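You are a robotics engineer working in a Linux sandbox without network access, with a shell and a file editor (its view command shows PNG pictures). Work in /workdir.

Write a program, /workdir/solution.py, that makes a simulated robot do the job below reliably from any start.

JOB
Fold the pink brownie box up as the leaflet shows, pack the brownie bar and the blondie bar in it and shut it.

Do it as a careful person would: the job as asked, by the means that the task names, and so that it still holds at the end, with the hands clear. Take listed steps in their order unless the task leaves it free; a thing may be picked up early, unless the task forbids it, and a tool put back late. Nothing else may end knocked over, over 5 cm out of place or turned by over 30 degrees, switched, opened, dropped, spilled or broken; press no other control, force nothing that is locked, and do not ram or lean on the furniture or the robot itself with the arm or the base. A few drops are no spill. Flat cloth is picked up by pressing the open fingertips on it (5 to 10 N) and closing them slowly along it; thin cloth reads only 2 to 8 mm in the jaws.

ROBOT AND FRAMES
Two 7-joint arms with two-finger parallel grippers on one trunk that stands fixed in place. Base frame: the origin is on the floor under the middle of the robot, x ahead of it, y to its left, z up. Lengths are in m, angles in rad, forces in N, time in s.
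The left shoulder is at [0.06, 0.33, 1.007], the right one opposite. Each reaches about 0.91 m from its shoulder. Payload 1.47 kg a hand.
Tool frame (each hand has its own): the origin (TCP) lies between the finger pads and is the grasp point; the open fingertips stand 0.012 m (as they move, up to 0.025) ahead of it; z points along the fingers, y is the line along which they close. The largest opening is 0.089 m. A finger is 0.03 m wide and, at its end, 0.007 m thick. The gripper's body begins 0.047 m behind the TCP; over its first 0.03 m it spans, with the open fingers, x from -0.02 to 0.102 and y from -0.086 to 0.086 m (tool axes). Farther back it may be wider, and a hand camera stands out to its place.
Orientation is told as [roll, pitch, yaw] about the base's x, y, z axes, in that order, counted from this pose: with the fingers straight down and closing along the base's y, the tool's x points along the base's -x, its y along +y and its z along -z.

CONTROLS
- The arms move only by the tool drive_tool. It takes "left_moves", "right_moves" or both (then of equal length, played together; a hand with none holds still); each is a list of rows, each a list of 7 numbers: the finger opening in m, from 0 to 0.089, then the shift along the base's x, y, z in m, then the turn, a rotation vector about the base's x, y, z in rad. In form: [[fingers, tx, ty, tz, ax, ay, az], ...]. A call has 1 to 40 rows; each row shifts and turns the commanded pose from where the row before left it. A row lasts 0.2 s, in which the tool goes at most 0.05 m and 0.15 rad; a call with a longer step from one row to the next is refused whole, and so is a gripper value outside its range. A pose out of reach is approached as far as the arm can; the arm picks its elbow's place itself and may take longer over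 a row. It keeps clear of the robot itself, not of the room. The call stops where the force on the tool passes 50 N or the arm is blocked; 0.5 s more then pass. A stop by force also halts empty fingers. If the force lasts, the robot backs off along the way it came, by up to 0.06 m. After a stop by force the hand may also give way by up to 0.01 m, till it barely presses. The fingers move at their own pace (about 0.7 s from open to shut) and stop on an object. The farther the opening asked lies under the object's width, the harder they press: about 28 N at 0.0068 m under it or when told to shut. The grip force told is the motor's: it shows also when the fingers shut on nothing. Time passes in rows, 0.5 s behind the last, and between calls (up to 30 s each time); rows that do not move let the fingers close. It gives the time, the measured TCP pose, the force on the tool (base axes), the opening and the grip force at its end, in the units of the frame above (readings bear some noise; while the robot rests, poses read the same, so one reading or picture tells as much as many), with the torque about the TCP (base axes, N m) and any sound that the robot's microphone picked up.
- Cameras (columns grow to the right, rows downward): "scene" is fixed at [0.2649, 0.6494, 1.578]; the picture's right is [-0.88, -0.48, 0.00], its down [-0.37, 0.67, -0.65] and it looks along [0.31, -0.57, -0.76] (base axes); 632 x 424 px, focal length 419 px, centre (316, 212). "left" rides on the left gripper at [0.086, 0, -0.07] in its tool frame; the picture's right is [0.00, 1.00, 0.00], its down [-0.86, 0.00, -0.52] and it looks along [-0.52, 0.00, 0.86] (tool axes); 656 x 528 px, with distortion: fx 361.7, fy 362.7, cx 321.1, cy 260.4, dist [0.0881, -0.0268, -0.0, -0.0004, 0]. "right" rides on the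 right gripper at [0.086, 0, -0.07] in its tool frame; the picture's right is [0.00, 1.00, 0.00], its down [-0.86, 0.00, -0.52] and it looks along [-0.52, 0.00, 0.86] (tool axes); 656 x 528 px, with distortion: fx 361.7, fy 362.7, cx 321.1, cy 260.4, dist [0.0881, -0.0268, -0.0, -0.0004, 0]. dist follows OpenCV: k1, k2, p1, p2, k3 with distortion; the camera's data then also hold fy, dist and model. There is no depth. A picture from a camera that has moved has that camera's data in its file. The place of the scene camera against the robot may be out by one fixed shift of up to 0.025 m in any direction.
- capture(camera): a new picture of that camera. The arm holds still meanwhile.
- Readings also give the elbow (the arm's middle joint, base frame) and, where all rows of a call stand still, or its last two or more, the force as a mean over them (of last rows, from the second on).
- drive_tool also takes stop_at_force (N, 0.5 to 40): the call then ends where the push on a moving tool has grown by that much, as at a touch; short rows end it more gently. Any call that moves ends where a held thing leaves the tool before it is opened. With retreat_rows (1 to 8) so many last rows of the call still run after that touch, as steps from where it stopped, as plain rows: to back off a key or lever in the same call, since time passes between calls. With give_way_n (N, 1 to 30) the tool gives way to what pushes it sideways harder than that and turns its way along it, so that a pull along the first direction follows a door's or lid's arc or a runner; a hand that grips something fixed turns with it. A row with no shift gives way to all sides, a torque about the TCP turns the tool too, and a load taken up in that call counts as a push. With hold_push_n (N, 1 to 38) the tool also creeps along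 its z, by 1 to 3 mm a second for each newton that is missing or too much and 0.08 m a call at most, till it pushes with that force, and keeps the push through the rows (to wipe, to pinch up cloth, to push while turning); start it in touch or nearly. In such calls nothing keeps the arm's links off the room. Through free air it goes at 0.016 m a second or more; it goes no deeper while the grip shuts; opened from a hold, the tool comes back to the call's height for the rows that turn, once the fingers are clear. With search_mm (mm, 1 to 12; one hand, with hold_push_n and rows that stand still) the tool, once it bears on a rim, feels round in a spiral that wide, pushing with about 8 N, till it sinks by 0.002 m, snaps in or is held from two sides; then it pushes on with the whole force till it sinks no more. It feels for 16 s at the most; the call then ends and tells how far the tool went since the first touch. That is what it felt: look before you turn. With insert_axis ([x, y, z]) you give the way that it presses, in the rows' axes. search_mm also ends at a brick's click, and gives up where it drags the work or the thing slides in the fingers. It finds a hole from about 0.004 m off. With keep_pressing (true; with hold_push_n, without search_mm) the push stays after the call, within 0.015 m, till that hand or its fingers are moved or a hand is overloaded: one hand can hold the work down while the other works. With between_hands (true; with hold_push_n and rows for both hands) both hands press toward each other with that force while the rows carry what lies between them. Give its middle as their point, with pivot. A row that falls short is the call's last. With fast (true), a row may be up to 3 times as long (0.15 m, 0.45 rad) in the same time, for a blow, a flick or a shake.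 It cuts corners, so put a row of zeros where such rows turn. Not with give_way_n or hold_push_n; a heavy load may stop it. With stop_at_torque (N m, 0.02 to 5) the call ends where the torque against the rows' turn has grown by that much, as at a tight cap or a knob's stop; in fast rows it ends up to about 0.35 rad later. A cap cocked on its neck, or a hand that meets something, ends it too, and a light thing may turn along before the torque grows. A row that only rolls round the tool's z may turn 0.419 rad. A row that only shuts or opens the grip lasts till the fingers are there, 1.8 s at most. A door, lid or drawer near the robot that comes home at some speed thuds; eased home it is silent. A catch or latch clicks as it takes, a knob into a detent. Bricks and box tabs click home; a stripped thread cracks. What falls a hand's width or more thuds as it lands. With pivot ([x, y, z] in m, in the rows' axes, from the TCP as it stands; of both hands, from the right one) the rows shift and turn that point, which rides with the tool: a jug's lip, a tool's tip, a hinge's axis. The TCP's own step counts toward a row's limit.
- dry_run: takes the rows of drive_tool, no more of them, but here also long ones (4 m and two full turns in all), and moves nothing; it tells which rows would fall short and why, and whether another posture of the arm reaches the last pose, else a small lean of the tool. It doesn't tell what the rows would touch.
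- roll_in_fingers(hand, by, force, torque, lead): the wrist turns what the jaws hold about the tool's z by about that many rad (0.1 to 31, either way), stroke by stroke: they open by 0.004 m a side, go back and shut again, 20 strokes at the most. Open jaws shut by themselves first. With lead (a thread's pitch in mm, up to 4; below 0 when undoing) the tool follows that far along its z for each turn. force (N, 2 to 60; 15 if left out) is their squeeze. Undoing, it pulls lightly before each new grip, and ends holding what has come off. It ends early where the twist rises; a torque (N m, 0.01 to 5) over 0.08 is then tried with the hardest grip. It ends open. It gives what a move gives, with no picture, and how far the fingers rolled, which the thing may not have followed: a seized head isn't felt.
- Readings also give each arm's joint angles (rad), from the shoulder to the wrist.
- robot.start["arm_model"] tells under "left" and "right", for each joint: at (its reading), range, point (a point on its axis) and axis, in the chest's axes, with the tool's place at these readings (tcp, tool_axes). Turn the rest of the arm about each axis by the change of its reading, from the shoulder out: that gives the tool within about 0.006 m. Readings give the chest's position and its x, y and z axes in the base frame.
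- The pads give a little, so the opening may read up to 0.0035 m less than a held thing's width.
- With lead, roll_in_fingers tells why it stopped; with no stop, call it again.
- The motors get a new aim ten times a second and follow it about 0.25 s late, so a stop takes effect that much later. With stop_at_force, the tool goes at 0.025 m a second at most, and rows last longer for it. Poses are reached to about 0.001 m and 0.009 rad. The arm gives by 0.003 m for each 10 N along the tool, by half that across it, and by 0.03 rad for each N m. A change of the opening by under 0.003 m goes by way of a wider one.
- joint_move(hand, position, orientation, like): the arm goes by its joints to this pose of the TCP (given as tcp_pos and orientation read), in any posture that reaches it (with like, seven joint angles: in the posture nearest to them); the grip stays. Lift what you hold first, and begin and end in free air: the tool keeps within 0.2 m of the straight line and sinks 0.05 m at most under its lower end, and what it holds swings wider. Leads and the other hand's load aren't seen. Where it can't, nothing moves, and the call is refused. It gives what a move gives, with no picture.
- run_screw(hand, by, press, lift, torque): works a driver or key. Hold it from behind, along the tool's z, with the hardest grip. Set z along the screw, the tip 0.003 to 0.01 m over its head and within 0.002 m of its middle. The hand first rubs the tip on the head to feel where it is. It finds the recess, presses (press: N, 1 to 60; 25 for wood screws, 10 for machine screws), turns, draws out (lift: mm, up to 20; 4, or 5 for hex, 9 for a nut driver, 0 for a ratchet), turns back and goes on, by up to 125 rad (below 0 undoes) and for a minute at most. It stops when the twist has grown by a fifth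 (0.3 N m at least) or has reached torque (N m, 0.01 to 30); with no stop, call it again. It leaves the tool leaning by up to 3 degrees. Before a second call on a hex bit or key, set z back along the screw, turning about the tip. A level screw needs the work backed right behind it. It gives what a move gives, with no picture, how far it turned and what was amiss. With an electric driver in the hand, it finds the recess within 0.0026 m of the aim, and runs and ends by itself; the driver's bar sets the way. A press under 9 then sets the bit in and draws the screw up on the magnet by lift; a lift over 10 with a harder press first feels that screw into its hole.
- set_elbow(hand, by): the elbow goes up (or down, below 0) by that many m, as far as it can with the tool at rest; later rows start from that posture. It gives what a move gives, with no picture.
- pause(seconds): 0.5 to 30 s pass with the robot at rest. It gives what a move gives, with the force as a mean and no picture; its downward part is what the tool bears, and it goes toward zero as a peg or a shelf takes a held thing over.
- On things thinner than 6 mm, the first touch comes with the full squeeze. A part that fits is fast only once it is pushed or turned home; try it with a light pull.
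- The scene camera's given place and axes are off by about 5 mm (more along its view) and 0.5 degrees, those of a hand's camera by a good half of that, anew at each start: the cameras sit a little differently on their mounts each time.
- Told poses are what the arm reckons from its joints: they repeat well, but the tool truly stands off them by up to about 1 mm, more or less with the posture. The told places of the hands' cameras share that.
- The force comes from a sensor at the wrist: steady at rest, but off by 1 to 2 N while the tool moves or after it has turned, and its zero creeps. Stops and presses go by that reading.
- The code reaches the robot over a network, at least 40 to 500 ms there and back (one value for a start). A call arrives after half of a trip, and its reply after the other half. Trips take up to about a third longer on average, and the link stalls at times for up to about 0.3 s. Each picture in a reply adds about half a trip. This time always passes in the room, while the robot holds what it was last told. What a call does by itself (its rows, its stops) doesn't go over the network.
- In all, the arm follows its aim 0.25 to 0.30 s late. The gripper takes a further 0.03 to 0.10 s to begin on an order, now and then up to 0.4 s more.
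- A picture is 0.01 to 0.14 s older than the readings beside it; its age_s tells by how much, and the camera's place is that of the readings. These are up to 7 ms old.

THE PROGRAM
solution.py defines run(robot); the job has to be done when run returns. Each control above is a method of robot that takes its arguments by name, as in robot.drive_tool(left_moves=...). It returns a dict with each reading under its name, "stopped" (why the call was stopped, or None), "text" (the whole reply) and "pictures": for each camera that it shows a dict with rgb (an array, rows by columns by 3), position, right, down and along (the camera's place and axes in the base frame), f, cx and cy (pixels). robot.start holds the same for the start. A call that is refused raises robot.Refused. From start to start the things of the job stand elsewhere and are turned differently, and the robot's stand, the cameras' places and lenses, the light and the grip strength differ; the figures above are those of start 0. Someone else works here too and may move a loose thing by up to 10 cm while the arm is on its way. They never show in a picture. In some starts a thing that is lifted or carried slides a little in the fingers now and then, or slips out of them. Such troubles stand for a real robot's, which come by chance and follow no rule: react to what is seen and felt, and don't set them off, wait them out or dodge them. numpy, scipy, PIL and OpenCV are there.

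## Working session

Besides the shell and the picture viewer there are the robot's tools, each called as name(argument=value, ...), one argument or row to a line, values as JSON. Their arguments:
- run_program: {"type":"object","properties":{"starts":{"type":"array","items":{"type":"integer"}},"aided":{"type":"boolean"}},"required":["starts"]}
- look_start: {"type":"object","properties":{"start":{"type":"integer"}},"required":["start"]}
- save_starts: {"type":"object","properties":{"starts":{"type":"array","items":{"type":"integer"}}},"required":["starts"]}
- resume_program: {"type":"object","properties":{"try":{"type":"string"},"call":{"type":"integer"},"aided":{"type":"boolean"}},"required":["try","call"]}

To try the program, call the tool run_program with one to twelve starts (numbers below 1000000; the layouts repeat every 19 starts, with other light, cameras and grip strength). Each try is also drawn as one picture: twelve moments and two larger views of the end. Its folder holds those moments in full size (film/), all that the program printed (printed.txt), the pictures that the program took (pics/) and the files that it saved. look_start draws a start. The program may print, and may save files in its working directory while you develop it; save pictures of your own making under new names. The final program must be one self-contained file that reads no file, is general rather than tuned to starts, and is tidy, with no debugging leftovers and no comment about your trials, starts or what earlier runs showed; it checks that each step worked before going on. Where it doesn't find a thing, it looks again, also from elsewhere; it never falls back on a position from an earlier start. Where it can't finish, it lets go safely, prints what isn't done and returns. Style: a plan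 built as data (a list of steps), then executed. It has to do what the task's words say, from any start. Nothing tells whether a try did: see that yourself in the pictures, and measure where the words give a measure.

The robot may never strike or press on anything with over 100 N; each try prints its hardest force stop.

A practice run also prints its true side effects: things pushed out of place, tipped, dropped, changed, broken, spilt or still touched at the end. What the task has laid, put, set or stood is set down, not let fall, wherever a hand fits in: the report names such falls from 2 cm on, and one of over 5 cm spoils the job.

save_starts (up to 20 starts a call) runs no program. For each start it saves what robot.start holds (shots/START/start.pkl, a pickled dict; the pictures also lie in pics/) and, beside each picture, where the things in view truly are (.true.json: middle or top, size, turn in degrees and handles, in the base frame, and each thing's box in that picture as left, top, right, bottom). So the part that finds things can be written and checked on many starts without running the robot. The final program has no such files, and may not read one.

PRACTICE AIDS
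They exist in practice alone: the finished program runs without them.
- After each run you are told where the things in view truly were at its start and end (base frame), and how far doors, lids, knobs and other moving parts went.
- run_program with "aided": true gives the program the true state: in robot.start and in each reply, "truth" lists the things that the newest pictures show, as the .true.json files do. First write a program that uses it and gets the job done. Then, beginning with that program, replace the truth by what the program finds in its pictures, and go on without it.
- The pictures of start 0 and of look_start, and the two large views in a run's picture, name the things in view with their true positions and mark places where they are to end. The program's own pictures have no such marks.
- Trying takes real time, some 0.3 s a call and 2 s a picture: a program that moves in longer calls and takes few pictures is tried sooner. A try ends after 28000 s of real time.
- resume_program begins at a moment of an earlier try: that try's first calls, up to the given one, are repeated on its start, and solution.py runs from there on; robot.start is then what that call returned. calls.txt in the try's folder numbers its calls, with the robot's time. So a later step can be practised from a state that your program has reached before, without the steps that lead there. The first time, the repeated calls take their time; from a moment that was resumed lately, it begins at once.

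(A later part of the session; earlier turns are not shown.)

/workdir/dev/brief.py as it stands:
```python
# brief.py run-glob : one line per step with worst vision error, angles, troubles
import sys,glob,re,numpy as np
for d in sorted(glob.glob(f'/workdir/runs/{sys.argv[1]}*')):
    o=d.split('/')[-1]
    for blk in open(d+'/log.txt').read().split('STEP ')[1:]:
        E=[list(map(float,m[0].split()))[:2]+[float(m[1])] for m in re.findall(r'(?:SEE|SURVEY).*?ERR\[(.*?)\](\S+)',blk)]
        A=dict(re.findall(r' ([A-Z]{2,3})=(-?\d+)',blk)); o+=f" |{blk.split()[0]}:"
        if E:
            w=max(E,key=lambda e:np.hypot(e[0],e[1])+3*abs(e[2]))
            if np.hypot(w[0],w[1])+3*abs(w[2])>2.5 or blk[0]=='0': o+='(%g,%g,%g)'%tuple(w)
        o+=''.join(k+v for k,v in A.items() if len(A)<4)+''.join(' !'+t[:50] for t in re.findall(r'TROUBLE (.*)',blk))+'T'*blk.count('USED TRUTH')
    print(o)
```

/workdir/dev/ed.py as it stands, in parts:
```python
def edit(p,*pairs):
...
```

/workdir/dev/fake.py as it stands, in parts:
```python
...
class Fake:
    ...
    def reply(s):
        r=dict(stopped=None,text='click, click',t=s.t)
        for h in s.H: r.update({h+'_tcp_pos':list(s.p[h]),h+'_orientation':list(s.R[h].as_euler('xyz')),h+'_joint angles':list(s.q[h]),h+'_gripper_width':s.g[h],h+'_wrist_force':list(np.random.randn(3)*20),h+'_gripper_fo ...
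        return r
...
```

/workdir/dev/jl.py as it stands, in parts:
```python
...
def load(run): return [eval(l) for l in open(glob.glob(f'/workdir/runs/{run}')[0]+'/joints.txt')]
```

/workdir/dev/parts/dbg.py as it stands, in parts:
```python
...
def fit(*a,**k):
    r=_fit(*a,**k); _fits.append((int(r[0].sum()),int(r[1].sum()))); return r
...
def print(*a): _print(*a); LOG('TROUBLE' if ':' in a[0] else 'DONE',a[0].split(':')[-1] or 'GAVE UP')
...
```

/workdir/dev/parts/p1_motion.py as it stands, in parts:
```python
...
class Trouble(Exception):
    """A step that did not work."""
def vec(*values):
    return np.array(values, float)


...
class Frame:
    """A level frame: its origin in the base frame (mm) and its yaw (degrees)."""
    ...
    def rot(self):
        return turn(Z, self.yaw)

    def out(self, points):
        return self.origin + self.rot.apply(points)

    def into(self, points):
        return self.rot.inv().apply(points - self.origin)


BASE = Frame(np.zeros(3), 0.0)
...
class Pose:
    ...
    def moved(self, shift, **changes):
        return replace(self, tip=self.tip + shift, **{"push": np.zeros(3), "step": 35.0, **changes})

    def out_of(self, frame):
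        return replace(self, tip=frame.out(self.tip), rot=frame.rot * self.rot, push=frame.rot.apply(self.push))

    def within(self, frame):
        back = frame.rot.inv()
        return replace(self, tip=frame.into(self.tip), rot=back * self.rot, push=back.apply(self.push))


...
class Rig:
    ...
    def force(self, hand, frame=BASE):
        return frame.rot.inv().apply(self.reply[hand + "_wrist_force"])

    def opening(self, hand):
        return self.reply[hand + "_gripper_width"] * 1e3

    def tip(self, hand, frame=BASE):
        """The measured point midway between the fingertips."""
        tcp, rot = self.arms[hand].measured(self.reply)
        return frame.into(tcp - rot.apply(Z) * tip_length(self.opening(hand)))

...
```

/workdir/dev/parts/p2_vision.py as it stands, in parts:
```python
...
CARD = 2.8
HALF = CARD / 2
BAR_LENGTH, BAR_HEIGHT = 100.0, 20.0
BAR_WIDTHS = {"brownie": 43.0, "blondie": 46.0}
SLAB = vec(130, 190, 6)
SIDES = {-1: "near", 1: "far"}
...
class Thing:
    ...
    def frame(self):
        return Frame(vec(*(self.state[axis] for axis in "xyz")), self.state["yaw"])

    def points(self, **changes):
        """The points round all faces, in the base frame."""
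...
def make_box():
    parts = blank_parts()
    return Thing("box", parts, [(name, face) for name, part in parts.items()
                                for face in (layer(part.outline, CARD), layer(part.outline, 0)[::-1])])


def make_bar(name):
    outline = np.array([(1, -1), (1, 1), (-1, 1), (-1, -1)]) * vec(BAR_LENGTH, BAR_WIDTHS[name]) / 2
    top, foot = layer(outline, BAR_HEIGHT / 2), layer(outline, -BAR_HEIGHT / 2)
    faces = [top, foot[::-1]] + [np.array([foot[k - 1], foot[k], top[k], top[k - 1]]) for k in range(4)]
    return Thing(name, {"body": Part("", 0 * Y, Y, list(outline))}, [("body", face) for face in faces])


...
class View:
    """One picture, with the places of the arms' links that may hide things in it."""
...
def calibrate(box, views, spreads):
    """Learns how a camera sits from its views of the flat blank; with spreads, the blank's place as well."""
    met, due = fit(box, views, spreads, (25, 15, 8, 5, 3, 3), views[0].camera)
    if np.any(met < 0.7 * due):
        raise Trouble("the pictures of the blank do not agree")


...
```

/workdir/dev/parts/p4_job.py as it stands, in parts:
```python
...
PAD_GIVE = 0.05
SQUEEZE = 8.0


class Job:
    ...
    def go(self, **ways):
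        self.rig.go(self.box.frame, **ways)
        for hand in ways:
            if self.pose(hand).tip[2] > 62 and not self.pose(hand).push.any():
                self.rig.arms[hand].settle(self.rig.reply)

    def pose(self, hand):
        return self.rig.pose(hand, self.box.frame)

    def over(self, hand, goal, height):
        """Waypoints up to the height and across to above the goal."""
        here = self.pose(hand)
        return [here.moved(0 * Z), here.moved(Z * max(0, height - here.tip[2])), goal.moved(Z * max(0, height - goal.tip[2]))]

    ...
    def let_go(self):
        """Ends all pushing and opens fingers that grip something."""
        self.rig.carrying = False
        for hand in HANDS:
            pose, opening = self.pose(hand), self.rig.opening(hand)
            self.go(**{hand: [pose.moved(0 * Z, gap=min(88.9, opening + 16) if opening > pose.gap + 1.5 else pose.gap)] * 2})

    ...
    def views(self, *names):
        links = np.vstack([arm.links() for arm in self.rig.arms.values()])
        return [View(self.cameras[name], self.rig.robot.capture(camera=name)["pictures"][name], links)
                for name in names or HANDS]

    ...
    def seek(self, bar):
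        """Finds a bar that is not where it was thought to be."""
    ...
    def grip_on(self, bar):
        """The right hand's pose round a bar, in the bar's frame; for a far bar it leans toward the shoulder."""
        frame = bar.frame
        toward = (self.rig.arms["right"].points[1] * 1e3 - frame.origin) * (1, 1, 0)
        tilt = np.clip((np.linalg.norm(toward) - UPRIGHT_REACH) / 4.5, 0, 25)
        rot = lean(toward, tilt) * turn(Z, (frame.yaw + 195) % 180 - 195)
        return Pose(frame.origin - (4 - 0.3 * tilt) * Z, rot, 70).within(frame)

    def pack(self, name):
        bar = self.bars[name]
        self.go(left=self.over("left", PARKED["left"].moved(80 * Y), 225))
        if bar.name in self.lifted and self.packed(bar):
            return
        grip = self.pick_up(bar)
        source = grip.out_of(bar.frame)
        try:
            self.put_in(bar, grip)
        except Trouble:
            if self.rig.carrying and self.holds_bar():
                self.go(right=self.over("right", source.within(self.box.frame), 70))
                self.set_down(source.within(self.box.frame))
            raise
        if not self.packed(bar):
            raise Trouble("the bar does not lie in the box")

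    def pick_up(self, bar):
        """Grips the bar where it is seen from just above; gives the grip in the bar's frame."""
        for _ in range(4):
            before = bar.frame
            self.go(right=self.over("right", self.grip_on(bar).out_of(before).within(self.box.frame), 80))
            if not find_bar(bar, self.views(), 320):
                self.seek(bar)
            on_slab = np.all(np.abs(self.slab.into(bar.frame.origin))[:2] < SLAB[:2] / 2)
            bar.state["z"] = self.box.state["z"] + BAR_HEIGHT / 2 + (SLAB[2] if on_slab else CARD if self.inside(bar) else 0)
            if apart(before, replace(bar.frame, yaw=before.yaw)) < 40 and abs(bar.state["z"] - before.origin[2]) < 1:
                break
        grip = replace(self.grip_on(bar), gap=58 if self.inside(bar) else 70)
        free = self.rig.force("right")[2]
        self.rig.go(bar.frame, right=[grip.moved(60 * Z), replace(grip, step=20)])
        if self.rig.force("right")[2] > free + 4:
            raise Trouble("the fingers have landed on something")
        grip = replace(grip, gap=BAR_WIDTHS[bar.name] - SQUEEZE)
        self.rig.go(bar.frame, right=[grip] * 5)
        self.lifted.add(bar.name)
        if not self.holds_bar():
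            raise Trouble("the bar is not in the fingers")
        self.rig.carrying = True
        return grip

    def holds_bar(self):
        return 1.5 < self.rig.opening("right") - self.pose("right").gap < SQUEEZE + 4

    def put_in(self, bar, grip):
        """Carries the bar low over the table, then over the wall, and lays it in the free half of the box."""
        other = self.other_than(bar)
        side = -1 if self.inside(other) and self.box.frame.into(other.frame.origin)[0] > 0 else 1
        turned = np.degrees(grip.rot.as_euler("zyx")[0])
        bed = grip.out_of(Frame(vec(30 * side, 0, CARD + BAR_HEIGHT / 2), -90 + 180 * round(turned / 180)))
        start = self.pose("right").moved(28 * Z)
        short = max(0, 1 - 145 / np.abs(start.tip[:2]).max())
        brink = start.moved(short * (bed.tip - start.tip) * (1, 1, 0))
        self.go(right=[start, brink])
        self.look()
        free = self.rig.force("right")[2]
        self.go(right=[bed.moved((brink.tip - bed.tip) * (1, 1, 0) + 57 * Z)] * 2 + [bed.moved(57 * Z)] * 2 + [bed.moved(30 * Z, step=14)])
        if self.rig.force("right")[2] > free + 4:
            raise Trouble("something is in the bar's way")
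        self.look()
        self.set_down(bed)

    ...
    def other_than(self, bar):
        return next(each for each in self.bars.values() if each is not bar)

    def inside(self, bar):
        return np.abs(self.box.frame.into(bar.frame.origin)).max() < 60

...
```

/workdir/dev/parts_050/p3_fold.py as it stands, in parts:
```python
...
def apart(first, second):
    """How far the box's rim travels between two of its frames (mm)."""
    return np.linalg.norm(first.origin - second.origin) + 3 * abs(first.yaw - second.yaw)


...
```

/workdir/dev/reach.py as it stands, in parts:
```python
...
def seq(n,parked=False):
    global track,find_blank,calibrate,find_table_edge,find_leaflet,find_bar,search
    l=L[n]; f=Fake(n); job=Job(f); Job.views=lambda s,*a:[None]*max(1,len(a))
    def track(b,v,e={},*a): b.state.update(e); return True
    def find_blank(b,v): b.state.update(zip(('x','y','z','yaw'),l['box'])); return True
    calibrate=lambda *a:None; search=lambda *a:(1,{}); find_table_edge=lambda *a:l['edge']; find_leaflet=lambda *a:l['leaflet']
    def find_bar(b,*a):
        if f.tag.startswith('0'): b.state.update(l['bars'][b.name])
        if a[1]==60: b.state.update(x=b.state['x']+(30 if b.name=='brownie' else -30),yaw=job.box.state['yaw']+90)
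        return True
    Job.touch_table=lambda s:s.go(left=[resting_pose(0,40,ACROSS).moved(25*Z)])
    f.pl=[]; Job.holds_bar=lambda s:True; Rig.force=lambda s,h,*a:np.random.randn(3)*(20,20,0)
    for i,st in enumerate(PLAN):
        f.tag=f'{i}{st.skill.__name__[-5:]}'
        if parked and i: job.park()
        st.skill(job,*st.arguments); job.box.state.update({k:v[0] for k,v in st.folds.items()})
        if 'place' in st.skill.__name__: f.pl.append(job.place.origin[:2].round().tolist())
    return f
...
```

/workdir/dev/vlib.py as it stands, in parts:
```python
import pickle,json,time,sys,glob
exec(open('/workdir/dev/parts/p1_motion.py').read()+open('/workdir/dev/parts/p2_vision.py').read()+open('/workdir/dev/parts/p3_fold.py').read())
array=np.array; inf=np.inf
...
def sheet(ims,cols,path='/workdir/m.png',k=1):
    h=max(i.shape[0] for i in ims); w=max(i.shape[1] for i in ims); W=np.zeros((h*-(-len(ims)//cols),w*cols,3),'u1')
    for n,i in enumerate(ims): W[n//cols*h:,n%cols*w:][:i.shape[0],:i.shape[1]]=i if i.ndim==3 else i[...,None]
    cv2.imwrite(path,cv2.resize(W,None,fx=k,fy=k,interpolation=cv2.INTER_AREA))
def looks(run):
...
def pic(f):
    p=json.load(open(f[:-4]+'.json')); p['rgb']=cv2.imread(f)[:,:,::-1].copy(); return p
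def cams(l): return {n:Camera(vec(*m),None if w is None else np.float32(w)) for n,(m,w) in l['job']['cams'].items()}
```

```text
truly, at the start (base frame, m): pink brownie box middle [0.369, 0.223, 0.785], turned 11.0 degrees; brownie bar middle [0.354, -0.059, 0.8], turned -77.0 degrees; pink brownie box inside top [0.369, 0.225, 0.787], turned 11.0 degrees; blondie bar middle [0.442, -0.039, 0.8], turned -77.0 degrees; serving slab middle [0.398, -0.049, 0.787], turned -77.0 degrees; pink brownie box inner wall middle [0.399, 0.066, 0.785], turned to 0.0 degrees (shut 90.0, open 0.0); pink brownie box back wall middle [0.35, 0.327, 0.785], turned to -0.0 degrees (shut 90.0, open 0.0); pink brownie box right side middle [0.468, 0.242, 0.785], turned to -0.0 degrees (shut 90.0, open 0.0); pink brownie box wall top middle [0.394, 0.092, 0.785], turned to -0.0 degrees (shut 90.0, open 0.0); pink brownie box right back ear middle [0.449, 0.345, 0.785], turned to 0.0 degrees (shut 90.0, open 0.0); pink brownie box left side middle [0.27, 0.205, 0.785], turned to -0.0 degrees (shut 90.0, open 0.0); pink brownie box left back ear middle [0.251, 0.308, 0.785], turned to 0.0 degrees (shut 90.0, open 0.0); pink brownie box front wall middle [0.389, 0.119, 0.785], turned to -0.0 degrees (shut 90.0, open 0.0); pink brownie box left front ear middle [0.29, 0.099, 0.785], turned to -0.0 degrees (shut 90.0, open 0.0); pink brownie box lid middle [0.331, 0.426, 0.785], turned to 0.0 degrees (shut 90.0, open 0.0); pink brownie box right front ear middle [0.488, 0.136, 0.785], turned to -0.0 degrees (shut 90.0, open 0.0)
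truly, at the end (base frame, m): pink brownie box middle [0.494, 0.143, 0.785], turned -3.0 degrees; pink brownie box inside top [0.495, 0.144, 0.787], turned -3.0 degrees; pink brownie box wall top middle [0.49, 0.064, 0.833], turned to 89.9 degrees (shut 90.0, open 0.0); pink brownie box front wall middle [0.49, 0.061, 0.809], turned to 89.4 degrees (shut 90.0, open 0.0); pink brownie box left front ear middle [0.442, 0.067, 0.809], turned to 89.6 degrees (shut 90.0, open 0.0); pink brownie box lid flap middle [0.49, 0.071, 0.811], turned to 90.4 degrees (shut 90.0, open 0.0); pink brownie box inner wall middle [0.49, 0.068, 0.809], turned to 89.2 degrees (shut 90.0, open 0.0); pink brownie box lid middle [0.495, 0.147, 0.832], turned to 90.5 degrees (shut 90.0, open 0.0); serving slab middle [0.398, -0.049, 0.787], turned -77.0 degrees; pink brownie box left lid wing middle [0.422, 0.149, 0.813], turned to 87.7 degrees (shut 90.0, open 0.0); pink brownie box left side middle [0.418, 0.147, 0.809], turned to 89.3 degrees (shut 90.0, open 0.0); pink brownie box right lid wing middle [0.567, 0.14, 0.813], turned to 87.7 degrees (shut 90.0, open 0.0); pink brownie box right side middle [0.571, 0.138, 0.809], turned to 89.3 degrees (shut 90.0, open 0.0); pink brownie box back wall middle [0.499, 0.224, 0.809], turned to 90.6 degrees (shut 90.0, open 0.0); leaflet middle [0.764, 0.146, 0.916], turned -85.0 degrees
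truly, parts that move: pink brownie box inner wall turns from 90 (shut) to 0 (open) degrees: 0 at the start, 0 to 107.5 on the way, 89.2 at the end; pink brownie box back wall turns from 90 (shut) to 0 (open) degrees: -0 at the start, -0.1 to 90.6 on the way, 90.6 at the end; pink brownie box right side turns from 90 (shut) to 0 (open) degrees: -0 at the start, -0 to 134.2 on the way, 89.3 at the end; pink brownie box wall top turns from 90 (shut) to 0 (open) degrees: -0 at the start, -0 to 97.9 on the way, 89.9 at the end; pink brownie box right back ear turns from 90 (shut) to 0 (open) degrees: 0 at the start, -0.2 to 160.9 on the way, 91.9 at the end; pink brownie box left side turns from 90 (shut) to 0 (open) degrees: -0 at the start, -0 to 131.6 on the way, 89.3 at the end; pink brownie box left back ear turns from 90 (shut) to 0 (open) degrees: 0 at the start, 0 to 162 on the way, 92.7 at the end; pink brownie box front wall turns from 90 (shut) to 0 (open) degrees: -0 at the start, -0.1 to 90.6 on the way, 89.4 at the end
done

start 48: the program ran to its end; ended at 524 s after 300 calls; force stops 0; side effects: none; picture: runs/054_start48/film.png
truly, at the start (base frame, m): pink brownie box middle [0.577, 0.105, 0.785], turned 26.0 degrees; brownie bar middle [0.671, -0.232, 0.8], turned 92.0 degrees; pink brownie box inside top [0.576, 0.107, 0.787], turned 26.0 degrees; blondie bar middle [0.581, -0.234, 0.8], turned 92.0 degrees; pink brownie box left back ear middle [0.441, 0.157, 0.785], turned to 0.0 degrees (shut 90.0, open 0.0); pink brownie box left side middle [0.486, 0.062, 0.785], turned to -0.0 degrees (shut 90.0, open 0.0); pink brownie box left lid wing middle [0.405, 0.255, 0.785], turned to 0.0 degrees (shut 90.0, open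 0.0); pink brownie box back wall middle [0.531, 0.201, 0.785], turned to -0.0 degrees (shut 90.0, open 0.0); pink brownie box left front ear middle [0.533, -0.035, 0.785], turned to -0.0 degrees (shut 90.0, open 0.0); pink brownie box lid middle [0.488, 0.291, 0.785], turned to -0.0 degrees (shut 90.0, open 0.0); pink brownie box front wall middle [0.623, 0.01, 0.785], turned to -0.0 degrees (shut 90.0, open 0.0); serving slab middle [0.626, -0.233, 0.787], turned 92.0 degrees; pink brownie box wall top middle [0.634, -0.015, 0.785], turned to -0.0 degrees (shut 90.0, open 0.0); pink brownie box right back ear middle [0.622, 0.244, 0.785], turned to 0.0 degrees (shut 90.0, open 0.0); pink brownie box inner wall middle [0.646, -0.039, 0.785], turned to 0.0 degrees (shut 90.0, open 0.0); pink brownie box right side middle [0.668, 0.149, 0.785], turned to -0.0 degrees (shut 90.0, open 0.0)
truly, at the end (base frame, m): pink brownie box middle [0.496, 0.092, 0.785], turned -3.0 degrees; pink brownie box inside top [0.496, 0.094, 0.787], turned -3.0 degrees; pink brownie box wall top middle [0.492, 0.013, 0.833], turned to 91.6 degrees (shut 90.0, open 0.0); pink brownie box front wall middle [0.491, 0.01, 0.809], turned to 89.4 degrees (shut 90.0, open 0.0); pink brownie box left front ear middle [0.444, 0.016, 0.809], turned to 89.6 degrees (shut 90.0, open 0.0); pink brownie box lid flap middle [0.492, 0.021, 0.81], turned to 90.1 degrees (shut 90.0, open 0.0); pink brownie box inner wall middle [0.492, 0.017, 0.809], turned to 87.6 degrees (shut 90.0, open 0.0); pink brownie box lid middle [0.496, 0.096, 0.831], turned to 90.7 degrees (shut 90.0, open 0.0); pink brownie box left lid wing middle [0.423, 0.098, 0.813], turned to 87.7 degrees (shut 90.0, open 0.0); pink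 brownie box left side middle [0.419, 0.096, 0.809], turned to 89.3 degrees (shut 90.0, open 0.0); pink brownie box right lid wing middle [0.568, 0.09, 0.813], turned to 87.7 degrees (shut 90.0, open 0.0); pink brownie box right side middle [0.572, 0.088, 0.809], turned to 89.4 degrees (shut 90.0, open 0.0); pink brownie box back wall middle [0.5, 0.173, 0.809], turned to 90.5 degrees (shut 90.0, open 0.0); serving slab middle [0.626, -0.233, 0.787], turned 92.0 degrees; leaflet middle [0.857, -0.043, 0.916], turned -94.0 degrees; bundled apron middle [0.565, 0.643, 0.843], turned -82.0 degrees
truly, parts that move: pink brownie box left back ear turns from 90 (shut) to 0 (open) degrees: 0 at the start, 0 to 161.5 on the way, 91.9 at the end; pink brownie box left side turns from 90 (shut) to 0 (open) degrees: -0 at the start, -0 to 133.1 on the way, 89.3 at the end; pink brownie box left lid wing turns from 90 (shut) to 0 (open) degrees: 0 at the start, 0 to 105.6 on the way, 87.7 at the end; pink brownie box back wall turns from 90 (shut) to 0 (open) degrees: -0 at the start, -0.1 to 90.6 on the way, 90.5 at the end; pink brownie box left front ear turns from 90 (shut) to 0 (open) degrees: -0 at the start, -0 to 159.3 on the way, 89.6 at the end; pink brownie box lid turns from 90 (shut) to 0 (open) degrees: -0 at the start, -1 to 90.7 on the way, 90.7 at the end; pink brownie box front wall turns from 90 (shut) to 0 (open) degrees: -0 at the start, -0 to 90.6 on the way, 89.4 at the end; pink brownie box wall top turns from 90 (shut) to 0 (open) degrees: -0 at the start, -0 to 98.1 on the way, 91.6 at the end
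done
```

```bash
cd /workdir; cp -r dev/parts dev/parts_054; awk '/^STEP 15/{p=1} /^STEP 16/{exit} p{print}' runs/054_start28/log.txt | cut -c1-150 | head -34; cd dev; cat jl.py; cat > g.py <<'E'
from jl import *
import glob,sys
for d in sorted(sum([glob.glob(f'/workdir/runs/{a}*') for a in sys.argv[1:]],[])):
    J=load(d.split('/')[-1]); o=d[-11:]
    J=list(J.values()) if isinstance(J,dict) else J
    for a,x in zip(J,J[1:]):
        if a['tag']=='pick_up' and a['cmd']['right'][3]<45: o+=' | told %.0f: %.1f %.0fN > %.1f %.0fN'%(a['cmd']['right'][3],a['right_gripper_width']*1e3,a['right_gripper_force'],x['right_gripper_width']*1e3,x['right_gripper_force'])
    print(o)
E
python3 g.py 052 054
```

```text
STEP 15 pack the brownie bar
410 #213 pack l[1.1 250.2 224.7]g59 F[-1 0 -0] rF[1 0 22]
415 #214 pick_up r[-131.1 -212.3 80.5]g70 F[1 0 0]
  BAR brownie True [355.4 -57.4 800. ] -77 ERR[1.4 1.6 0. ]0 tilt0
417 #217 pick_up r[-130.6 -212.4 12.2]g70 F[1 0 1]
419 #218 pick_up r[-130.1 -212.6 12.6]g36 F[1 0 -0]
TROUBLE  the bar is not in the fingers
420 #219 let_go l[1 250.4 224.2]g60 F[-1 -0 -0]
421 #220 let_go r[-130.1 -212.6 12.6]g36 F[1 0 -0]
423 #221 rise l[1 250.4 224.2]g60 F[-1 -0 -0] r[-130.3 -212.8 110.9]g37 F[1 0 -1]
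425 #222 park r[-20.2 -129.1 169.9]g60 F[1 0 0] heard: thud
426 #223 park l[0.2 170.5 224]g59 F[-1 0 -0]
  SEE at[491.2 152.  784. ]-1.5 ERR[-0.4  1.1  0.2]-0.0 {}  [(351, 354), (352, 356)]
430 #227 pack l[0.7 249.4 224.8]g60 F[-1 -0 -0]
433 #228 packed r[0.2 -40.4 131.7]g89 F[1 0 1]
  BAR brownie False [491.2 152.  796.8] -77 ERR[134.2 210.   -3.2]-2 tilt0
436 #230 pick_up r[-130.4 -213.8 80.9]g70 F[1 0 1]
  BAR brownie True [358.2 -56.1 800. ] -75 ERR[1.2 1.9 0. ]-0 tilt0
438 #233 pick_up r[-128.2 -211.4 12.8]g70 F[0 0 1]
442 #235 pick_up r[-127.2 -211.6 12.1]g36 F[1 0 0]
TROUBLE  the bar is not in the fingers
443 #236 let_go l[0 249.5 225.3]g60 F[-1 -0 -0]
444 #237 let_go r[-127.3 -211.7 12.1]g36 F[0 0 0]
445 #238 rise l[0 250.5 224.1]g60 F[-1 0 -0] r[-127.9 -212.1 109]g36 F[0 0 -1]
447 #239 park r[-19.9 -129.7 171.4]g60 F[1 1 0] heard: thud
449 #240 park l[-0.2 170.2 224.6]g60 F[-1 -0 -0]
  SEE at[491.1 152.1 784. ]-1.5 ERR[-0.5  1.2  0.2]0.0 {}  [(357, 363), (357, 363)]
452 #244 pack l[0.6 250.3 225.2]g60 F[-0 -0 -0]
454 #245 packed r[-0.2 -40.8 130.6]g89 F[1 0 1]
  BAR brownie False [491.1 152.1 796.8] -75 ERR[133.1 210.1  -3.2]-0 tilt0
458 #247 pick_up r[-127.6 -211 80]g70 F[0 0 1]
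  BAR brownie True [357.1 -56.9 800. ] -76 ERR[-0.9  1.1  0. ]-1 tilt0
459 #250 pick_up r[-124.8 -210.6 18]g72 F[4 -1 9]
TROUBLE  the fingers have landed on something
import numpy as np,glob
Frame=lambda **k:k; array=np.array; inf=np.inf
def load(run): return [eval(l) for l in open(glob.glob(f'/workdir/runs/{run}')[0]+'/joints.txt')]
052_start19 | told 35: 37.6 6N > 37.6 7N | told 38: 43.2 16N > 43.2 16N
052_start24 | told 35: 37.2 7N > 37.2 7N | told 35: 37.2 7N > 37.2 6N | told 38: 43.2 16N > 43.2 16N
052_start26 | told 35: 37.2 6N > 37.2 6N | told 38: 43.2 16N > 43.2 15N
052_start28
052_start30
052_start31 | told 35: 36.7 6N > 37.2 6N | told 35: 37.2 6N > 37.2 6N | told 38: 43.2 14N > 43.2 15N
052_start32 | told 35: 38.0 7N > 38.0 7N | told 38: 43.3 14N > 43.3 13N
052_start33 | told 35: 36.9 6N > 36.9 7N | told 38: 43.2 16N > 43.2 17N
052_start35 | told 35: 37.2 6N > 37.2 5N | told 38: 43.3 14N > 38.0 0N | told 38: 43.3 13N > 43.3 13N
052_start36 | told 35: 37.2 7N > 37.2 6N | told 38: 42.8 14N > 42.8 15N
054_start28 | told 35: 36.4 6N > 36.4 6N | told 35: 35.9 3N > 35.9 3N
054_start30 | told 35: 37.4 6N > 37.4 6N | told 38: 43.0 16N > 43.0 16N
054_start39 | told 35: 36.9 7N > 36.9 7N | told 38: 43.1 14N > 43.1 14N
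054_start40 | told 35: 37.2 6N > 37.2 6N | told 38: 43.2 15N > 43.2 14N
054_start41 | told 35: 37.1 7N > 37.1 7N | told 38: 43.2 13N > 43.2 13N
054_start42 | told 35: 37.2 6N > 37.2 6N | told 38: 43.3 14N > 43.3 14N
054_start44 | told 35: 37.6 6N > 37.6 6N | told 38: 43.5 11N > 43.5 12N
054_start46 | told 35: 37.2 7N > 37.2 6N | told 38: 43.2 16N > 43.2 16N
054_start47 | told 35: 36.7 6N > 36.7 6N | told 38: 43.2 16N > 43.2 16N
054_start48 | told 35: 37.2 6N > 37.2 6N | told 38: 43.3 16N > 43.3 16N
```

```bash
cd /workdir/dev; python3 - <<'E'
from vlib import *
from jl import load
L=looks('054_start28')
ims=[]
for l in L:
    if l['call']>210 and l['tag']=='pick_up':
        print(l['call'],l['bars'].get('brownie bar')); ims.append(cv2.imread(l['files']['right']))
print(l['bars'].get('blondie bar'))
L=looks('054_start47')
ims+=[cv2.imread(l['files']['right']) for l in L if l['tag']=='see' and l['job']['rest']['lifted']][:3:2]
sheet(ims,3,k=.75)
for x in load('054_start28'):
    if x['call'] in(218,221,222,235,238,239,250,251,252,253): print(x['call'],x['right_gripper_width'],x['right_gripper_force'],[{k:v for k,v in t.items() if k not in('name','box')} for t in x.get('truth',[]) if t['name']=='brownie bar'])
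E
```

```text
216 {'name': 'brownie bar', 'centre': [0.354, -0.059, 0.8], 'size': [0.1, 0.046, 0.02], 'yaw': -77.0, 'tilt': 0, 'foot_top_z': [0.79, 0.81]}
232 {'name': 'brownie bar', 'centre': [0.357, -0.058, 0.8], 'size': [0.1, 0.046, 0.02], 'yaw': -75.0, 'tilt': 0, 'foot_top_z': [0.79, 0.81]}
249 {'name': 'brownie bar', 'centre': [0.358, -0.058, 0.8], 'size': [0.1, 0.046, 0.02], 'yaw': -75.0, 'tilt': 0, 'foot_top_z': [0.79, 0.81]}
264 {'name': 'brownie bar', 'centre': [0.385, -0.048, 0.799], 'size': [0.1, 0.046, 0.02], 'yaw': -67.0, 'tilt': 0, 'foot_top_z': [0.789, 0.809]}
{'name': 'blondie bar', 'centre': [0.442, -0.039, 0.8], 'size': [0.1, 0.046, 0.02], 'yaw': -77.0, 'tilt': 0, 'foot_top_z': [0.79, 0.81]}
218 0.0364 6.0 [{'centre': [0.356, -0.059, 0.802], 'size': [0.1, 0.046, 0.02], 'yaw': -76.0, 'tilt': 0, 'foot_top_z': [0.792, 0.812]}]
221 0.0369 5.3 [{'centre': [0.356, -0.059, 0.9], 'size': [0.1, 0.046, 0.02], 'yaw': -76.0, 'tilt': 0, 'foot_top_z': [0.89, 0.91]}]
222 0.0601 0.1 [{'centre': [0.357, -0.058, 0.8], 'size': [0.1, 0.046, 0.02], 'yaw': -75.0, 'tilt': 0, 'foot_top_z': [0.79, 0.81]}]
235 0.0359 2.9 [{'centre': [0.358, -0.058, 0.8], 'size': [0.1, 0.046, 0.02], 'yaw': -75.0, 'tilt': 0, 'foot_top_z': [0.79, 0.81]}]
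238 0.0356 2.9 [{'centre': [0.358, -0.058, 0.897], 'size': [0.1, 0.046, 0.02], 'yaw': -75.0, 'tilt': 0, 'foot_top_z': [0.887, 0.907]}]
239 0.0601 0.0 [{'centre': [0.358, -0.058, 0.8], 'size': [0.1, 0.046, 0.02], 'yaw': -75.0, 'tilt': 0, 'foot_top_z': [0.79, 0.81]}]
250 0.0715 3.1 [{'centre': [0.386, -0.048, 0.798], 'size': [0.1, 0.046, 0.02], 'yaw': -67.0, 'tilt': 0, 'foot_top_z': [0.788, 0.808]}]
251 0.0715 3.4 [{'centre': [0.386, -0.048, 0.798], 'size': [0.1, 0.046, 0.02], 'yaw': -67.0, 'tilt': 0, 'foot_top_z': [0.788, 0.808]}]
252 0.0715 3.5 [{'centre': [0.386, -0.048, 0.798], 'size': [0.1, 0.046, 0.02], 'yaw': -67.0, 'tilt': 0, 'foot_top_z': [0.788, 0.808]}]
253 0.0697 0.2 [{'centre': [0.385, -0.048, 0.799], 'size': [0.1, 0.046, 0.02], 'yaw': -67.0, 'tilt': 0, 'foot_top_z': [0.789, 0.809]}]
```

View /workdir/m.png

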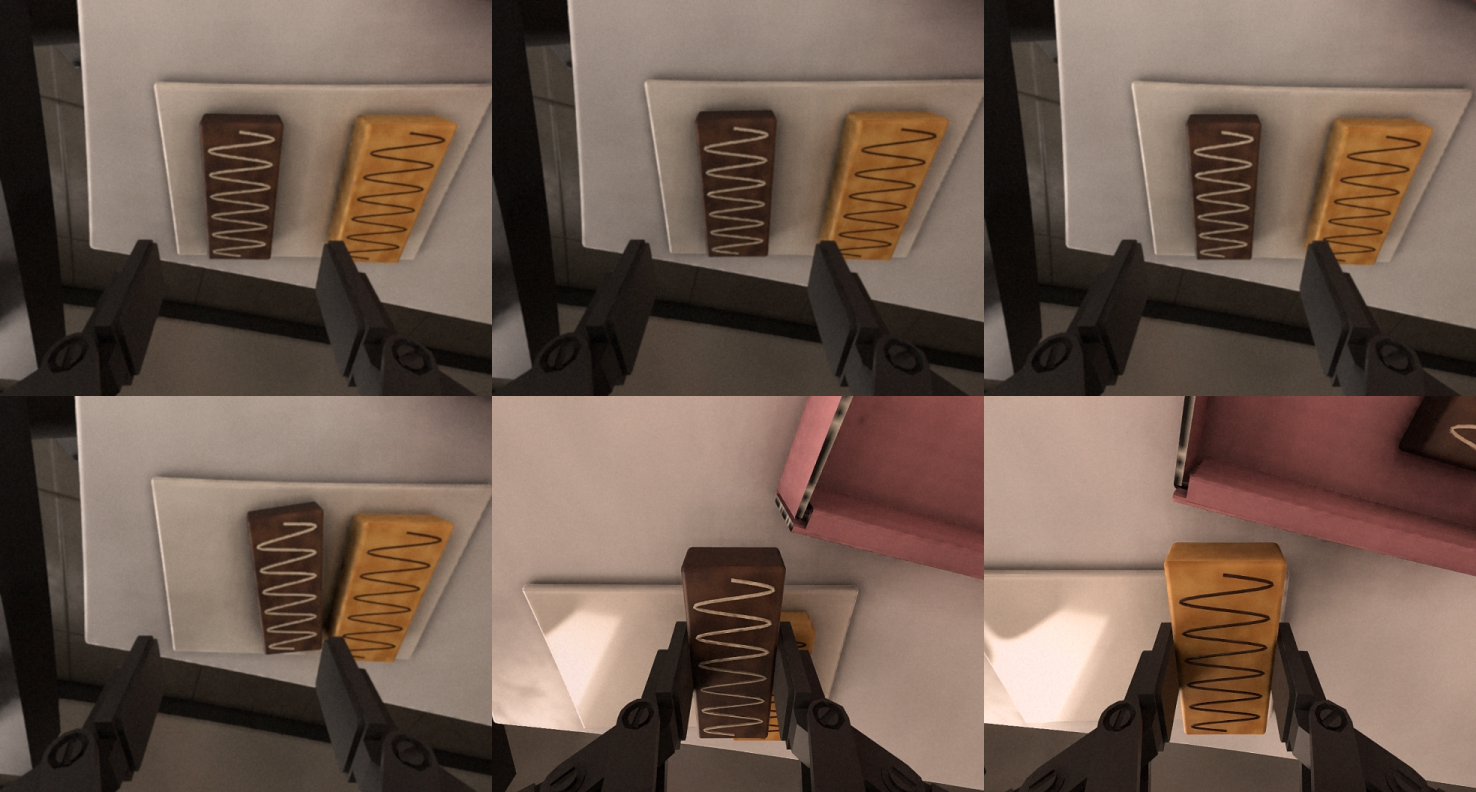

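```bash
cd /workdir/dev; python3 - <<'E'
from jl import *
for r in ['039*','040*','041*']+[d.split('/')[-1] for d in sorted(glob.glob('/workdir/runs/043*'))]:
    try: J=load(r)
    except Exception as e: print(r,e); continue
    print(r,[(round(x['cmd']['right'][3]),round(x['right_gripper_width']*1e3,1),x['right_gripper_force']) for x in J if 33<x['cmd']['right'][3]<42 and x['right_gripper_force']>.4 or x['cmd']['right'][3]==41])
J=load('054_start30'); print(max(x['right_gripper_force'] for x in J if x['cmd']['right'][3]>50 and x['tag'] not in('roll_inner_wall',)))
E
awk '/^STEP 15/{p=1} /^STEP 16/{exit} p{print}' ../runs/049_start18/log.txt | cut -c1-150 | head -8; grep -c . ../runs/054_start4[78]/printed.txt; python3 brief.py 054 | sed 's/[A-Z][A-Z][A-Z]*-*[0-9][0-9]*//g; s/|[0-9]*: //g' | cut -c1-330
```

```text
039* [(41, 39.9, 13.9), (41, 40.9, 0.0), (41, 43.9, 7.1), (41, 43.9, 6.7)]
040* []
041* []
043_start0 [(41, 40.0, 0.5), (37, 36.7, 1.4), (37, 37.2, 0.5), (38, 39.1, 4.6), (38, 39.1, 4.6), (38, 39.6, 0.7), (38, 38.4, 1.8), (38, 43.2, 16.3), (38, 43.2, 15.9)]
043_start13 [(41, 42.8, 3.9), (37, 36.8, 1.4), (37, 37.2, 0.8)]
043_start14 [(41, 43.2, 4.6), (37, 36.8, 1.2), (37, 37.2, 2.2), (38, 39.3, 3.3), (38, 39.3, 4.0), (38, 43.2, 13.9), (38, 43.2, 13.5)]
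043_start7 [(41, 40.9, 1.3), (37, 36.3, 0.8), (37, 37.0, 0.9), (38, 39.6, 3.2), (38, 39.6, 3.2), (38, 43.2, 14.0), (38, 43.2, 14.0)]
043_start9 [(41, 41.2, 0.6), (37, 37.2, 1.3), (37, 37.2, 0.7), (38, 39.7, 3.0), (38, 39.7, 3.6), (38, 43.1, 16.2), (38, 43.1, 16.1), (38, 43.1, 4.1), (38, 40.0, 2.9)]
0.1
STEP 15 pack the brownie bar
585 #316 pick_up r[95.5 -207.7 81.4]g71 F[1 0 -0]
  BAR brownie True [ 582.8 -111.4  800.2] -80 ERR[ 0.8 -1.4  0.2]1 tilt0
588 #320 pick_up r[100.3 -207.5 18.6]g72 F[3 -1 7]
590 #321 pick_up r[98.2 -206.5 17.5]g35 F[0 0 7]
TROUBLE  the bar is not in the fingers
591 #322 let_go l[-0.5 278.1 40.5]g0 F[-1 -0 1]
592 #323 let_go r[98.2 -206.5 17.5]g35 F[0 0 7]
../runs/054_start47/printed.txt:1
../runs/054_start48/printed.txt:1
054_start28 |0:(0.2,1.1,0) |4:(-2.9,1,-0.6) |5:(-2.2,1,-0.4) |9:(-0.8,1.9,-0.2) |11:(-2.7,2.2,-0.6) |13:(-1,1.9,-0.3) |14:(-0.8,2,-0.3) ! the bar is not in the fingers ! the bar is not in the fingers ! the fingers have landed on something ! the fingers have landed on something !GAVE UP
054_start30 |0:(-1.2,-1.6,-0.5) |1:(-1.9,0.3,-0.5) |2:(-3.6,-2,-0.4) |3:(-2.6,-2.2,-0.2) |4:(-2.2,-0.4,-0.5) |5:(-4.2,-0.5,-1.1) |6:(-1.2,0.1,-0.7) |7:(-2.5,-0.7,-0.6) |8:(-2.1,-1.6,-0.3) |9:(-1.8,-2,-0.4) |10:(-2,0.1,-0.5) |11:(-3.7,-0.7,-0.7) |12:(-2.1,0.7,-0.4) |13:(-4.1,0.1,-0.6) |14:(-2.3,-2,-0.1) |15:(-0.7,3.9,-0.3) |16:(-
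054_start39 |0:(-0.9,-0.9,0) |5:(-2.1,-0.6,-0.3) |6:(-1.6,-0.2,0.3) |7:(-1.5,-1.8,0.3) |8:(-1.7,-0.1,0.3) |9:(-2.2,-1.1,0.1) |10:(-2.3,-0.2,-0.2) |11:(-3.2,0.1,-0.4) |14:(-2,1.4,-0.5) |16:(-1.3,3,0.3) |17:(-2.1,-0.5,0.3)
054_start40 |0:(1,0.3,-0.2) |5:(-1.2,0.3,-0.7) |9:(0.4,1.1,-0.5) |11:(-1.2,0.8,-0.7) |14:(-0.6,1.1,-0.5) |15:(1.4,1.3,-0.2) |17:(-3.5,-1,0.1)
054_start41 |0:(1.2,-2.4,-0.3) |1:(0.8,-2.7,-0.6) |2:(0.4,-2.5,-0.3) |3:(0.5,-2.1,-0.3) |4:(1.2,-1.5,-0.2) |5:(-0.5,-1.2,-0.6) |6:(1.4,-2.4,-0.5) |7:(0.2,-2.7,-0.4) |8:(-0.2,-2.2,-0.2) |9:(-0.1,-3.1,-0.2) |10:(-0.8,-1.9,-0.5) |11:(-1.1,-1.5,-0.5) |13:(-1.8,-1.4,-0.4) |14:(-0.6,-1,-0.6) |17:(-3.4,-3.2,-0.1)
054_start42 |0:(0.6,1.3,0.5) |1:(1.1,0.6,0.5) |2:(0.7,3,0) |3:(2.4,2.5,0.5) |4:(1.3,0.1,0.5) |6:(-0.7,1.1,0.4) |7:(0.1,1.2,0.5) |8:(-1,1.8,0.2) |9:(0,1.1,0.8) |11:(-0.1,2.6,-0) |12:(2.6,1.3,0.3) |13:(2.9,0.7,0.5) |14:(1,2.8,-0.3) |15:(2.4,-0.2,0.5) |16:(1.9,-0.4,0.4) |17:(0.2,3,0.4)
054_start44 |0:(0.5,-1.8,-0.2) |1:(1.2,-2.2,-0) |3:(3,0.5,0.1) |4:(2.5,-1.2,0.1) |6:(1.8,-1.4,0.1) |15:(2.1,-2.4,0.3) |16:(1.1,-2.7,0.4) |17:(4.2,-0.5,0.3)
054_start46 |0:(-1.3,-0.8,-0.2) |5:(-2.3,-1.2,-0.6) |8:(-1.6,-0.6,-0.4) |9:(-1.6,-0.3,-0.5) |10:(-1.5,-0.8,-0.4) |11:(-3,-0.4,-0.5) |13:(-2.7,-0.1,-0.4) |14:(-1.8,0.2,-0.7) |17:(-1.3,-0.7,-0.9)
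054_start47 |0:(-1.2,-0.3,0) |2:(-1.8,-1.4,0.1) |3:(-2.2,-0.8,0.1) |4:(-3.6,-1.7,-0.5) |5:(-4.3,-1.7,-0.7) |8:(-2,-0.8,-0.2) |11:(-3.7,-0.3,-0.5) |15:(-1.2,-2.6,-0.2) |16:(-0.5,-3.5,-0) |17:(-1.4,-0.9,-0.5)
054_start48 |0:(-1,1.3,-0.3) |1:(-1.7,1,-0.4) |5:(-2.9,0.5,-0.6) |8:(-1.3,1,-0.5) |9:(-1.4,1.6,-0.4) |11:(-3.8,0.2,-0.8) |12:(-1.7,0.7,-0.3) |13:(-3.5,1.2,-0.8) |14:(-2,0.8,-0.4) |15:(-0.6,2.4,-0.2) |16:(-1.1,2.5,-0.2) |17:(-1.3,-0.3,-0.7)
```

```bash
cd /workdir/dev; cat > t17.py <<'E'
from vlib import *
import copy
for d in sys.argv[1:]:
    L=looks(d); J={j['call']:j for j in map(eval,open(f'/workdir/runs/{d}/joints.txt'))}
    S=[l for l in L if l['tag']=='see']; C=cams(S[0]); C.pop('scene',0); C0=copy.deepcopy(C)
    mk=lambda l:{c:View(C[c],pic(f),l['links']) for c,f in l['files'].items() if c!='scene'}
    sv=[mk(l) for l in L if l['tag']=='survey'][-5:]; low=mk(S[0])
    VS=[(l,mk(l)) for l in S[::2] if l['true'] and any(c>l['call'] for c in J)]
    o=d[-2:]
    for mode in (0,1,2):
        b=make_box(); b.state=dict(S[0]['job']['box'])
        for c in C: C[c].mount[:]=C0[c].mount
        if mode:
            for it in range(mode**2):
                calibrate(b,[v['left'] for v in sv[:4]]+[low['left']],{'x':10,'y':10,'yaw':2})
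                calibrate(b,[sv[4]['right'],low['right']],{})
        E=[]
        for l,V in VS:
            b.state=dict(J[min(c for c in J if c>l['call'])]['job']['box']); T=Frame(vec(*l['true'][:3]),l['true'][3])
            if apart(b.frame,T)>15: continue
            g=l['expected'][0] if l['expected'] else {}
            spreads = {part: 6 if part in g else 3 if b.state[part] > 10 else 0.5 for part in list(b.parts)[1:]}
            for _ in range(2): fit(b,list(V.values()),{"x": 3, "y": 3, "yaw": 1.5, **spreads},(5,3))
            E.append([*T.into(b.frame.origin)[:2],b.frame.yaw-T.yaw])
        E=np.array(E); e=np.hypot(E[:,0],E[:,1])
        o+=f' | mean{E.mean(0)} rms {np.sqrt(np.mean(e**2)):.1f} max {e.max():.1f}'
    print(o,C['left'].mount,C['right'].mount)
E
export OMP_NUM_THREADS=1 OPENBLAS_NUM_THREADS=1; python3 t17.py 054_start{30,39,41,42} > /tmp/a & python3 t17.py 054_start{44,46,47,48} >/tmp/b; wait; cat /tmp/a /tmp/b
```

```text
30 | mean[-2.  -0.2 -0.4] rms 2.7 max 4.7 | mean[-2.3 -0.7 -0.6] rms 3.2 max 5.6 | mean[-2.3 -0.7 -0.6] rms 3.2 max 5.7 [-0.6 -1.8  3.8 -0.1 -0.3  0. ] [-1.9  1.8 -5.2  0.5 -0.3  0.3]
39 | mean[-1.   0.2  0. ] rms 1.8 max 4.4 | mean[-1.  -0.1  0. ] rms 1.4 max 2.4 | mean[-1.  -0.2 -0. ] rms 1.4 max 2.4 [ 1.8 -3.3  1.3  0.1 -0.1 -0.1] [0.9 1.5 4.8 0.1 0.1 0.1]
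41 | mean[ 0.2 -1.6 -0.3] rms 2.0 max 3.1 | mean[-0.2 -1.8 -0.4] rms 2.2 max 3.1 | mean[-0.2 -1.8 -0.4] rms 2.2 max 3.2 [ 3.2 -0.4 -2.9 -0.  -0.1  0. ] [-1.7  0.6  1.3  0.1 -0.2  0.1]
42 | mean[0.8 1.2 0.3] rms 2.1 max 4.0 | mean[-1.1  0.8 -0.2] rms 1.8 max 4.0 | mean[-1.4  0.7 -0.2] rms 2.0 max 4.3 [ 1.6  2.2  0.4 -0.2 -0.1  0.6] [ 1.3 -3.2  0.7  0.2 -0.2  0.7]
44 | mean[ 1.1 -0.9 -0. ] rms 1.8 max 3.5 | mean[ 0.3 -1.3 -0.2] rms 1.6 max 2.7 | mean[ 0.2 -1.4 -0.3] rms 1.6 max 2.8 [ 2.6  2.3  0.7 -0.1 -0.   0.2] [0.1 0.1 3.4 0.  0.2 0.3]
46 | mean[-1.2 -0.7 -0.2] rms 1.7 max 2.8 | mean[-1.  -0.6 -0.1] rms 1.4 max 2.1 | mean[-0.9 -0.6 -0.1] rms 1.4 max 2.1 [-1.6  0.   0.6  0.1  0.3  0. ] [-0.3 -1.7  1.2  0.1  0.1 -0.2]
47 | mean[-1.5 -0.8 -0. ] rms 1.9 max 3.9 | mean[-1.  -0.7  0. ] rms 1.5 max 2.9 | mean[-1.  -0.6  0. ] rms 1.5 max 2.9 [ 0.5  2.3  2.2  0.3  0.2 -0.1] [-0.6  0.2 -6.6 -0.   0.3 -0.2]
48 | mean[-1.4  0.6 -0.3] rms 1.9 max 3.8 | mean[-1.8  0.6 -0.4] rms 2.2 max 4.3 | mean[-1.8  0.7 -0.4] rms 2.3 max 4.3 [-1.7 -0.3 -6.7 -0.4  0.   0.2] [-0.3 -0.5 -0.  -0.5 -0.2  0.2]
```

```bash
cd /workdir/dev; cat > e1.py <<'E'
from ed import edit
edit('p1_motion.py',
('''    def tip(self, hand, frame=BASE):''','''    def grips(self, hand, least=1.2):
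        """Whether the fingers press with that force on something between them."""
        return self.reply[hand + "_gripper_force"] > least and self.opening(hand) > max(1.5, self.arms[hand].pose.gap)

    def tip(self, hand, frame=BASE):'''))
edit('p2_vision.py',
('''BAR_LENGTH, BAR_HEIGHT = 100.0, 20.0
BAR_WIDTHS = {"brownie": 43.0, "blondie": 46.0}
''','''BAR_LENGTH, BAR_WIDTH, BAR_HEIGHT = 100.0, 46.0, 20.0
'''),('BAR_WIDTHS[name]','BAR_WIDTH'))
edit('p4_job.py',
('SQUEEZE = 8.0\n','FINGER = 7.0\n'),
('if opening > pose.gap + 1.5 else pose.gap','if self.rig.grips(hand) else pose.gap'),
('if self.rig.carrying and self.holds_bar():','if self.rig.grips("right"):'),
(('    def pick_up(self, bar):','    def put_in(self'),'''    def pick_up(self, bar):
        """Grips the bar no harder than it takes, since it may be soft; gives the grip in the bar's frame."""
        grip = self.close_in(bar)
        self.descend(bar, grip)
        self.lifted.add(bar.name)
        for gap in (38.0, 34.9):
            self.rig.go(bar.frame, right=[replace(grip, gap=gap)] * 5)
            if self.rig.grips("right", 2.2):
                self.rig.carrying = True
                return replace(grip, gap=gap)
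        raise Trouble("the bar is not in the fingers")

    def close_in(self, bar):
        """Brings the open fingers to just over the bar, following it if it has moved; gives the grip."""
        for _ in range(6):
            self.go(right=self.over("right", self.grip_on(bar).out_of(bar.frame).within(self.box.frame), 80))
            if self.relocate(bar) > 40:
                continue
            play, walls = (self.play_beside(bar, thing) for thing in (self.other_than(bar), self.box))
            if play < 7 and not self.inside(bar):
                self.stagger()
                continue
            grip = replace(self.grip_on(bar), gap=BAR_WIDTH + np.clip(min(play, walls - 6), 7, 24))
            self.descend(bar, grip.moved(30 * Z))
            if self.relocate(bar) < 6:
                return replace(self.grip_on(bar), gap=grip.gap)
        raise Trouble("the fingers find no way round the bar")

    def relocate(self, bar):
        """Looks where the bar lies, and on what; gives how far that is from where it was thought to be."""
        before = bar.frame
        for _ in range(2):
            if not find_bar(bar, self.views(), 320):
                self.seek(bar)
                return np.inf
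            on_slab = np.all(np.abs(self.slab.into(bar.frame.origin))[:2] < SLAB[:2] / 2)
            height = self.box.state["z"] + BAR_HEIGHT / 2 + (SLAB[2] if on_slab else CARD if self.inside(bar) else 0)
            if abs(height - bar.state["z"]) < 1:
                break
            bar.state["z"] = height
        return np.linalg.norm(bar.frame.origin - before.origin) + abs(bar.frame.yaw - before.yaw) / 2

    def descend(self, bar, pose):
        """Lowers the right hand to a pose in the bar's frame."""
        free, height = self.rig.force("right")[2], self.rig.pose("right", bar.frame).tip[2]
        self.rig.go(bar.frame, right=[pose.moved((height - pose.tip[2]) * Z), replace(pose, step=12)])
        if self.rig.force("right")[2] > free + 4:
            raise Trouble("the fingers have landed on something")

    def play_beside(self, bar, thing):
        """The room that the thing leaves beside a finger on the bar's flank (mm)."""
        along, across, up = bar.frame.into(thing.points()).T
        return np.min(np.abs(across[(np.abs(along) < 18) & (up < 45)]), initial=99) - BAR_WIDTH / 2 - FINGER

    def stagger(self):
        """Slides two bars that lie too close for a finger past each other, lengthwise."""
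        first, second = self.bars.values()
        ahead = second.frame.into(first.frame.origin)[0]
        forward = second.frame.rot.apply(np.copysign(1, ahead) * X)
        for bar, way in ((first, forward), (second, -forward)):
            way, by = np.sign(way @ bar.frame.rot.apply(X)) * X, (76 - abs(ahead)) / 2
            behind = self.grip_on(bar).moved(-73 * way, gap=16)
            self.go(right=self.over("right", behind.out_of(bar.frame).within(self.box.frame), 80))
            self.descend(bar, behind)
            self.rig.go(bar.frame, right=[behind.moved((8 + by) * way, step=6), behind.moved(by * way)])
            bar.state.update(zip("xyz", bar.frame.out(by * way)))

'''))
E
python3 e1.py; sed -i 's/Job.holds_bar=lambda s:True/Rig.grips=lambda s,*a:True/' reach.py; sh all.sh x; grep -n "STEP 15" -A3 ../runs/054_start46/log.txt | cut -c1-120; grep -n "STEP 15" -B3 ../runs/054_start46/log.txt | cut -c1-120
```

```text
6 389  8front:rj7=13
7 391  17t_lid:rj7=13
11 388  0urvey:lj7=7
12 390  8front:rj7=15
171:STEP 15 pack the brownie bar
172-430 #203 pack l[0 251.4 224.4]g60 F[-3 -4 1] rF[-0 1 22]
173-435 #204 pick_up r[28.7 -241.7 81]g70 F[-0 -2 -1]
174-  BAR brownie True [ 514.1 -141.1  799.9] -81 ERR[ 0.1 -0.1 -0.1]1 tilt0
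168-422 #199 stroke l[-0 55.6 165.9]g0 F[-2 -4 1] r[-1.4 11 3.1]g0 F[-1 1 22] BW=91 LID=18
169-425 #200 raise_back l[-0.7 278.3 40.2]g0 F[-2 -4 1] rF[-1 1 22] BW=41 LID=6
170-  SEE at[490.4 101.9 783.9]-1.5 ERR[-1.8  0.2  0.1]-0.7 {'back wall': 42, 'lid': 8}  [(117, 119), (117, 119), (117, 
171:STEP 15 pack the brownie bar
```

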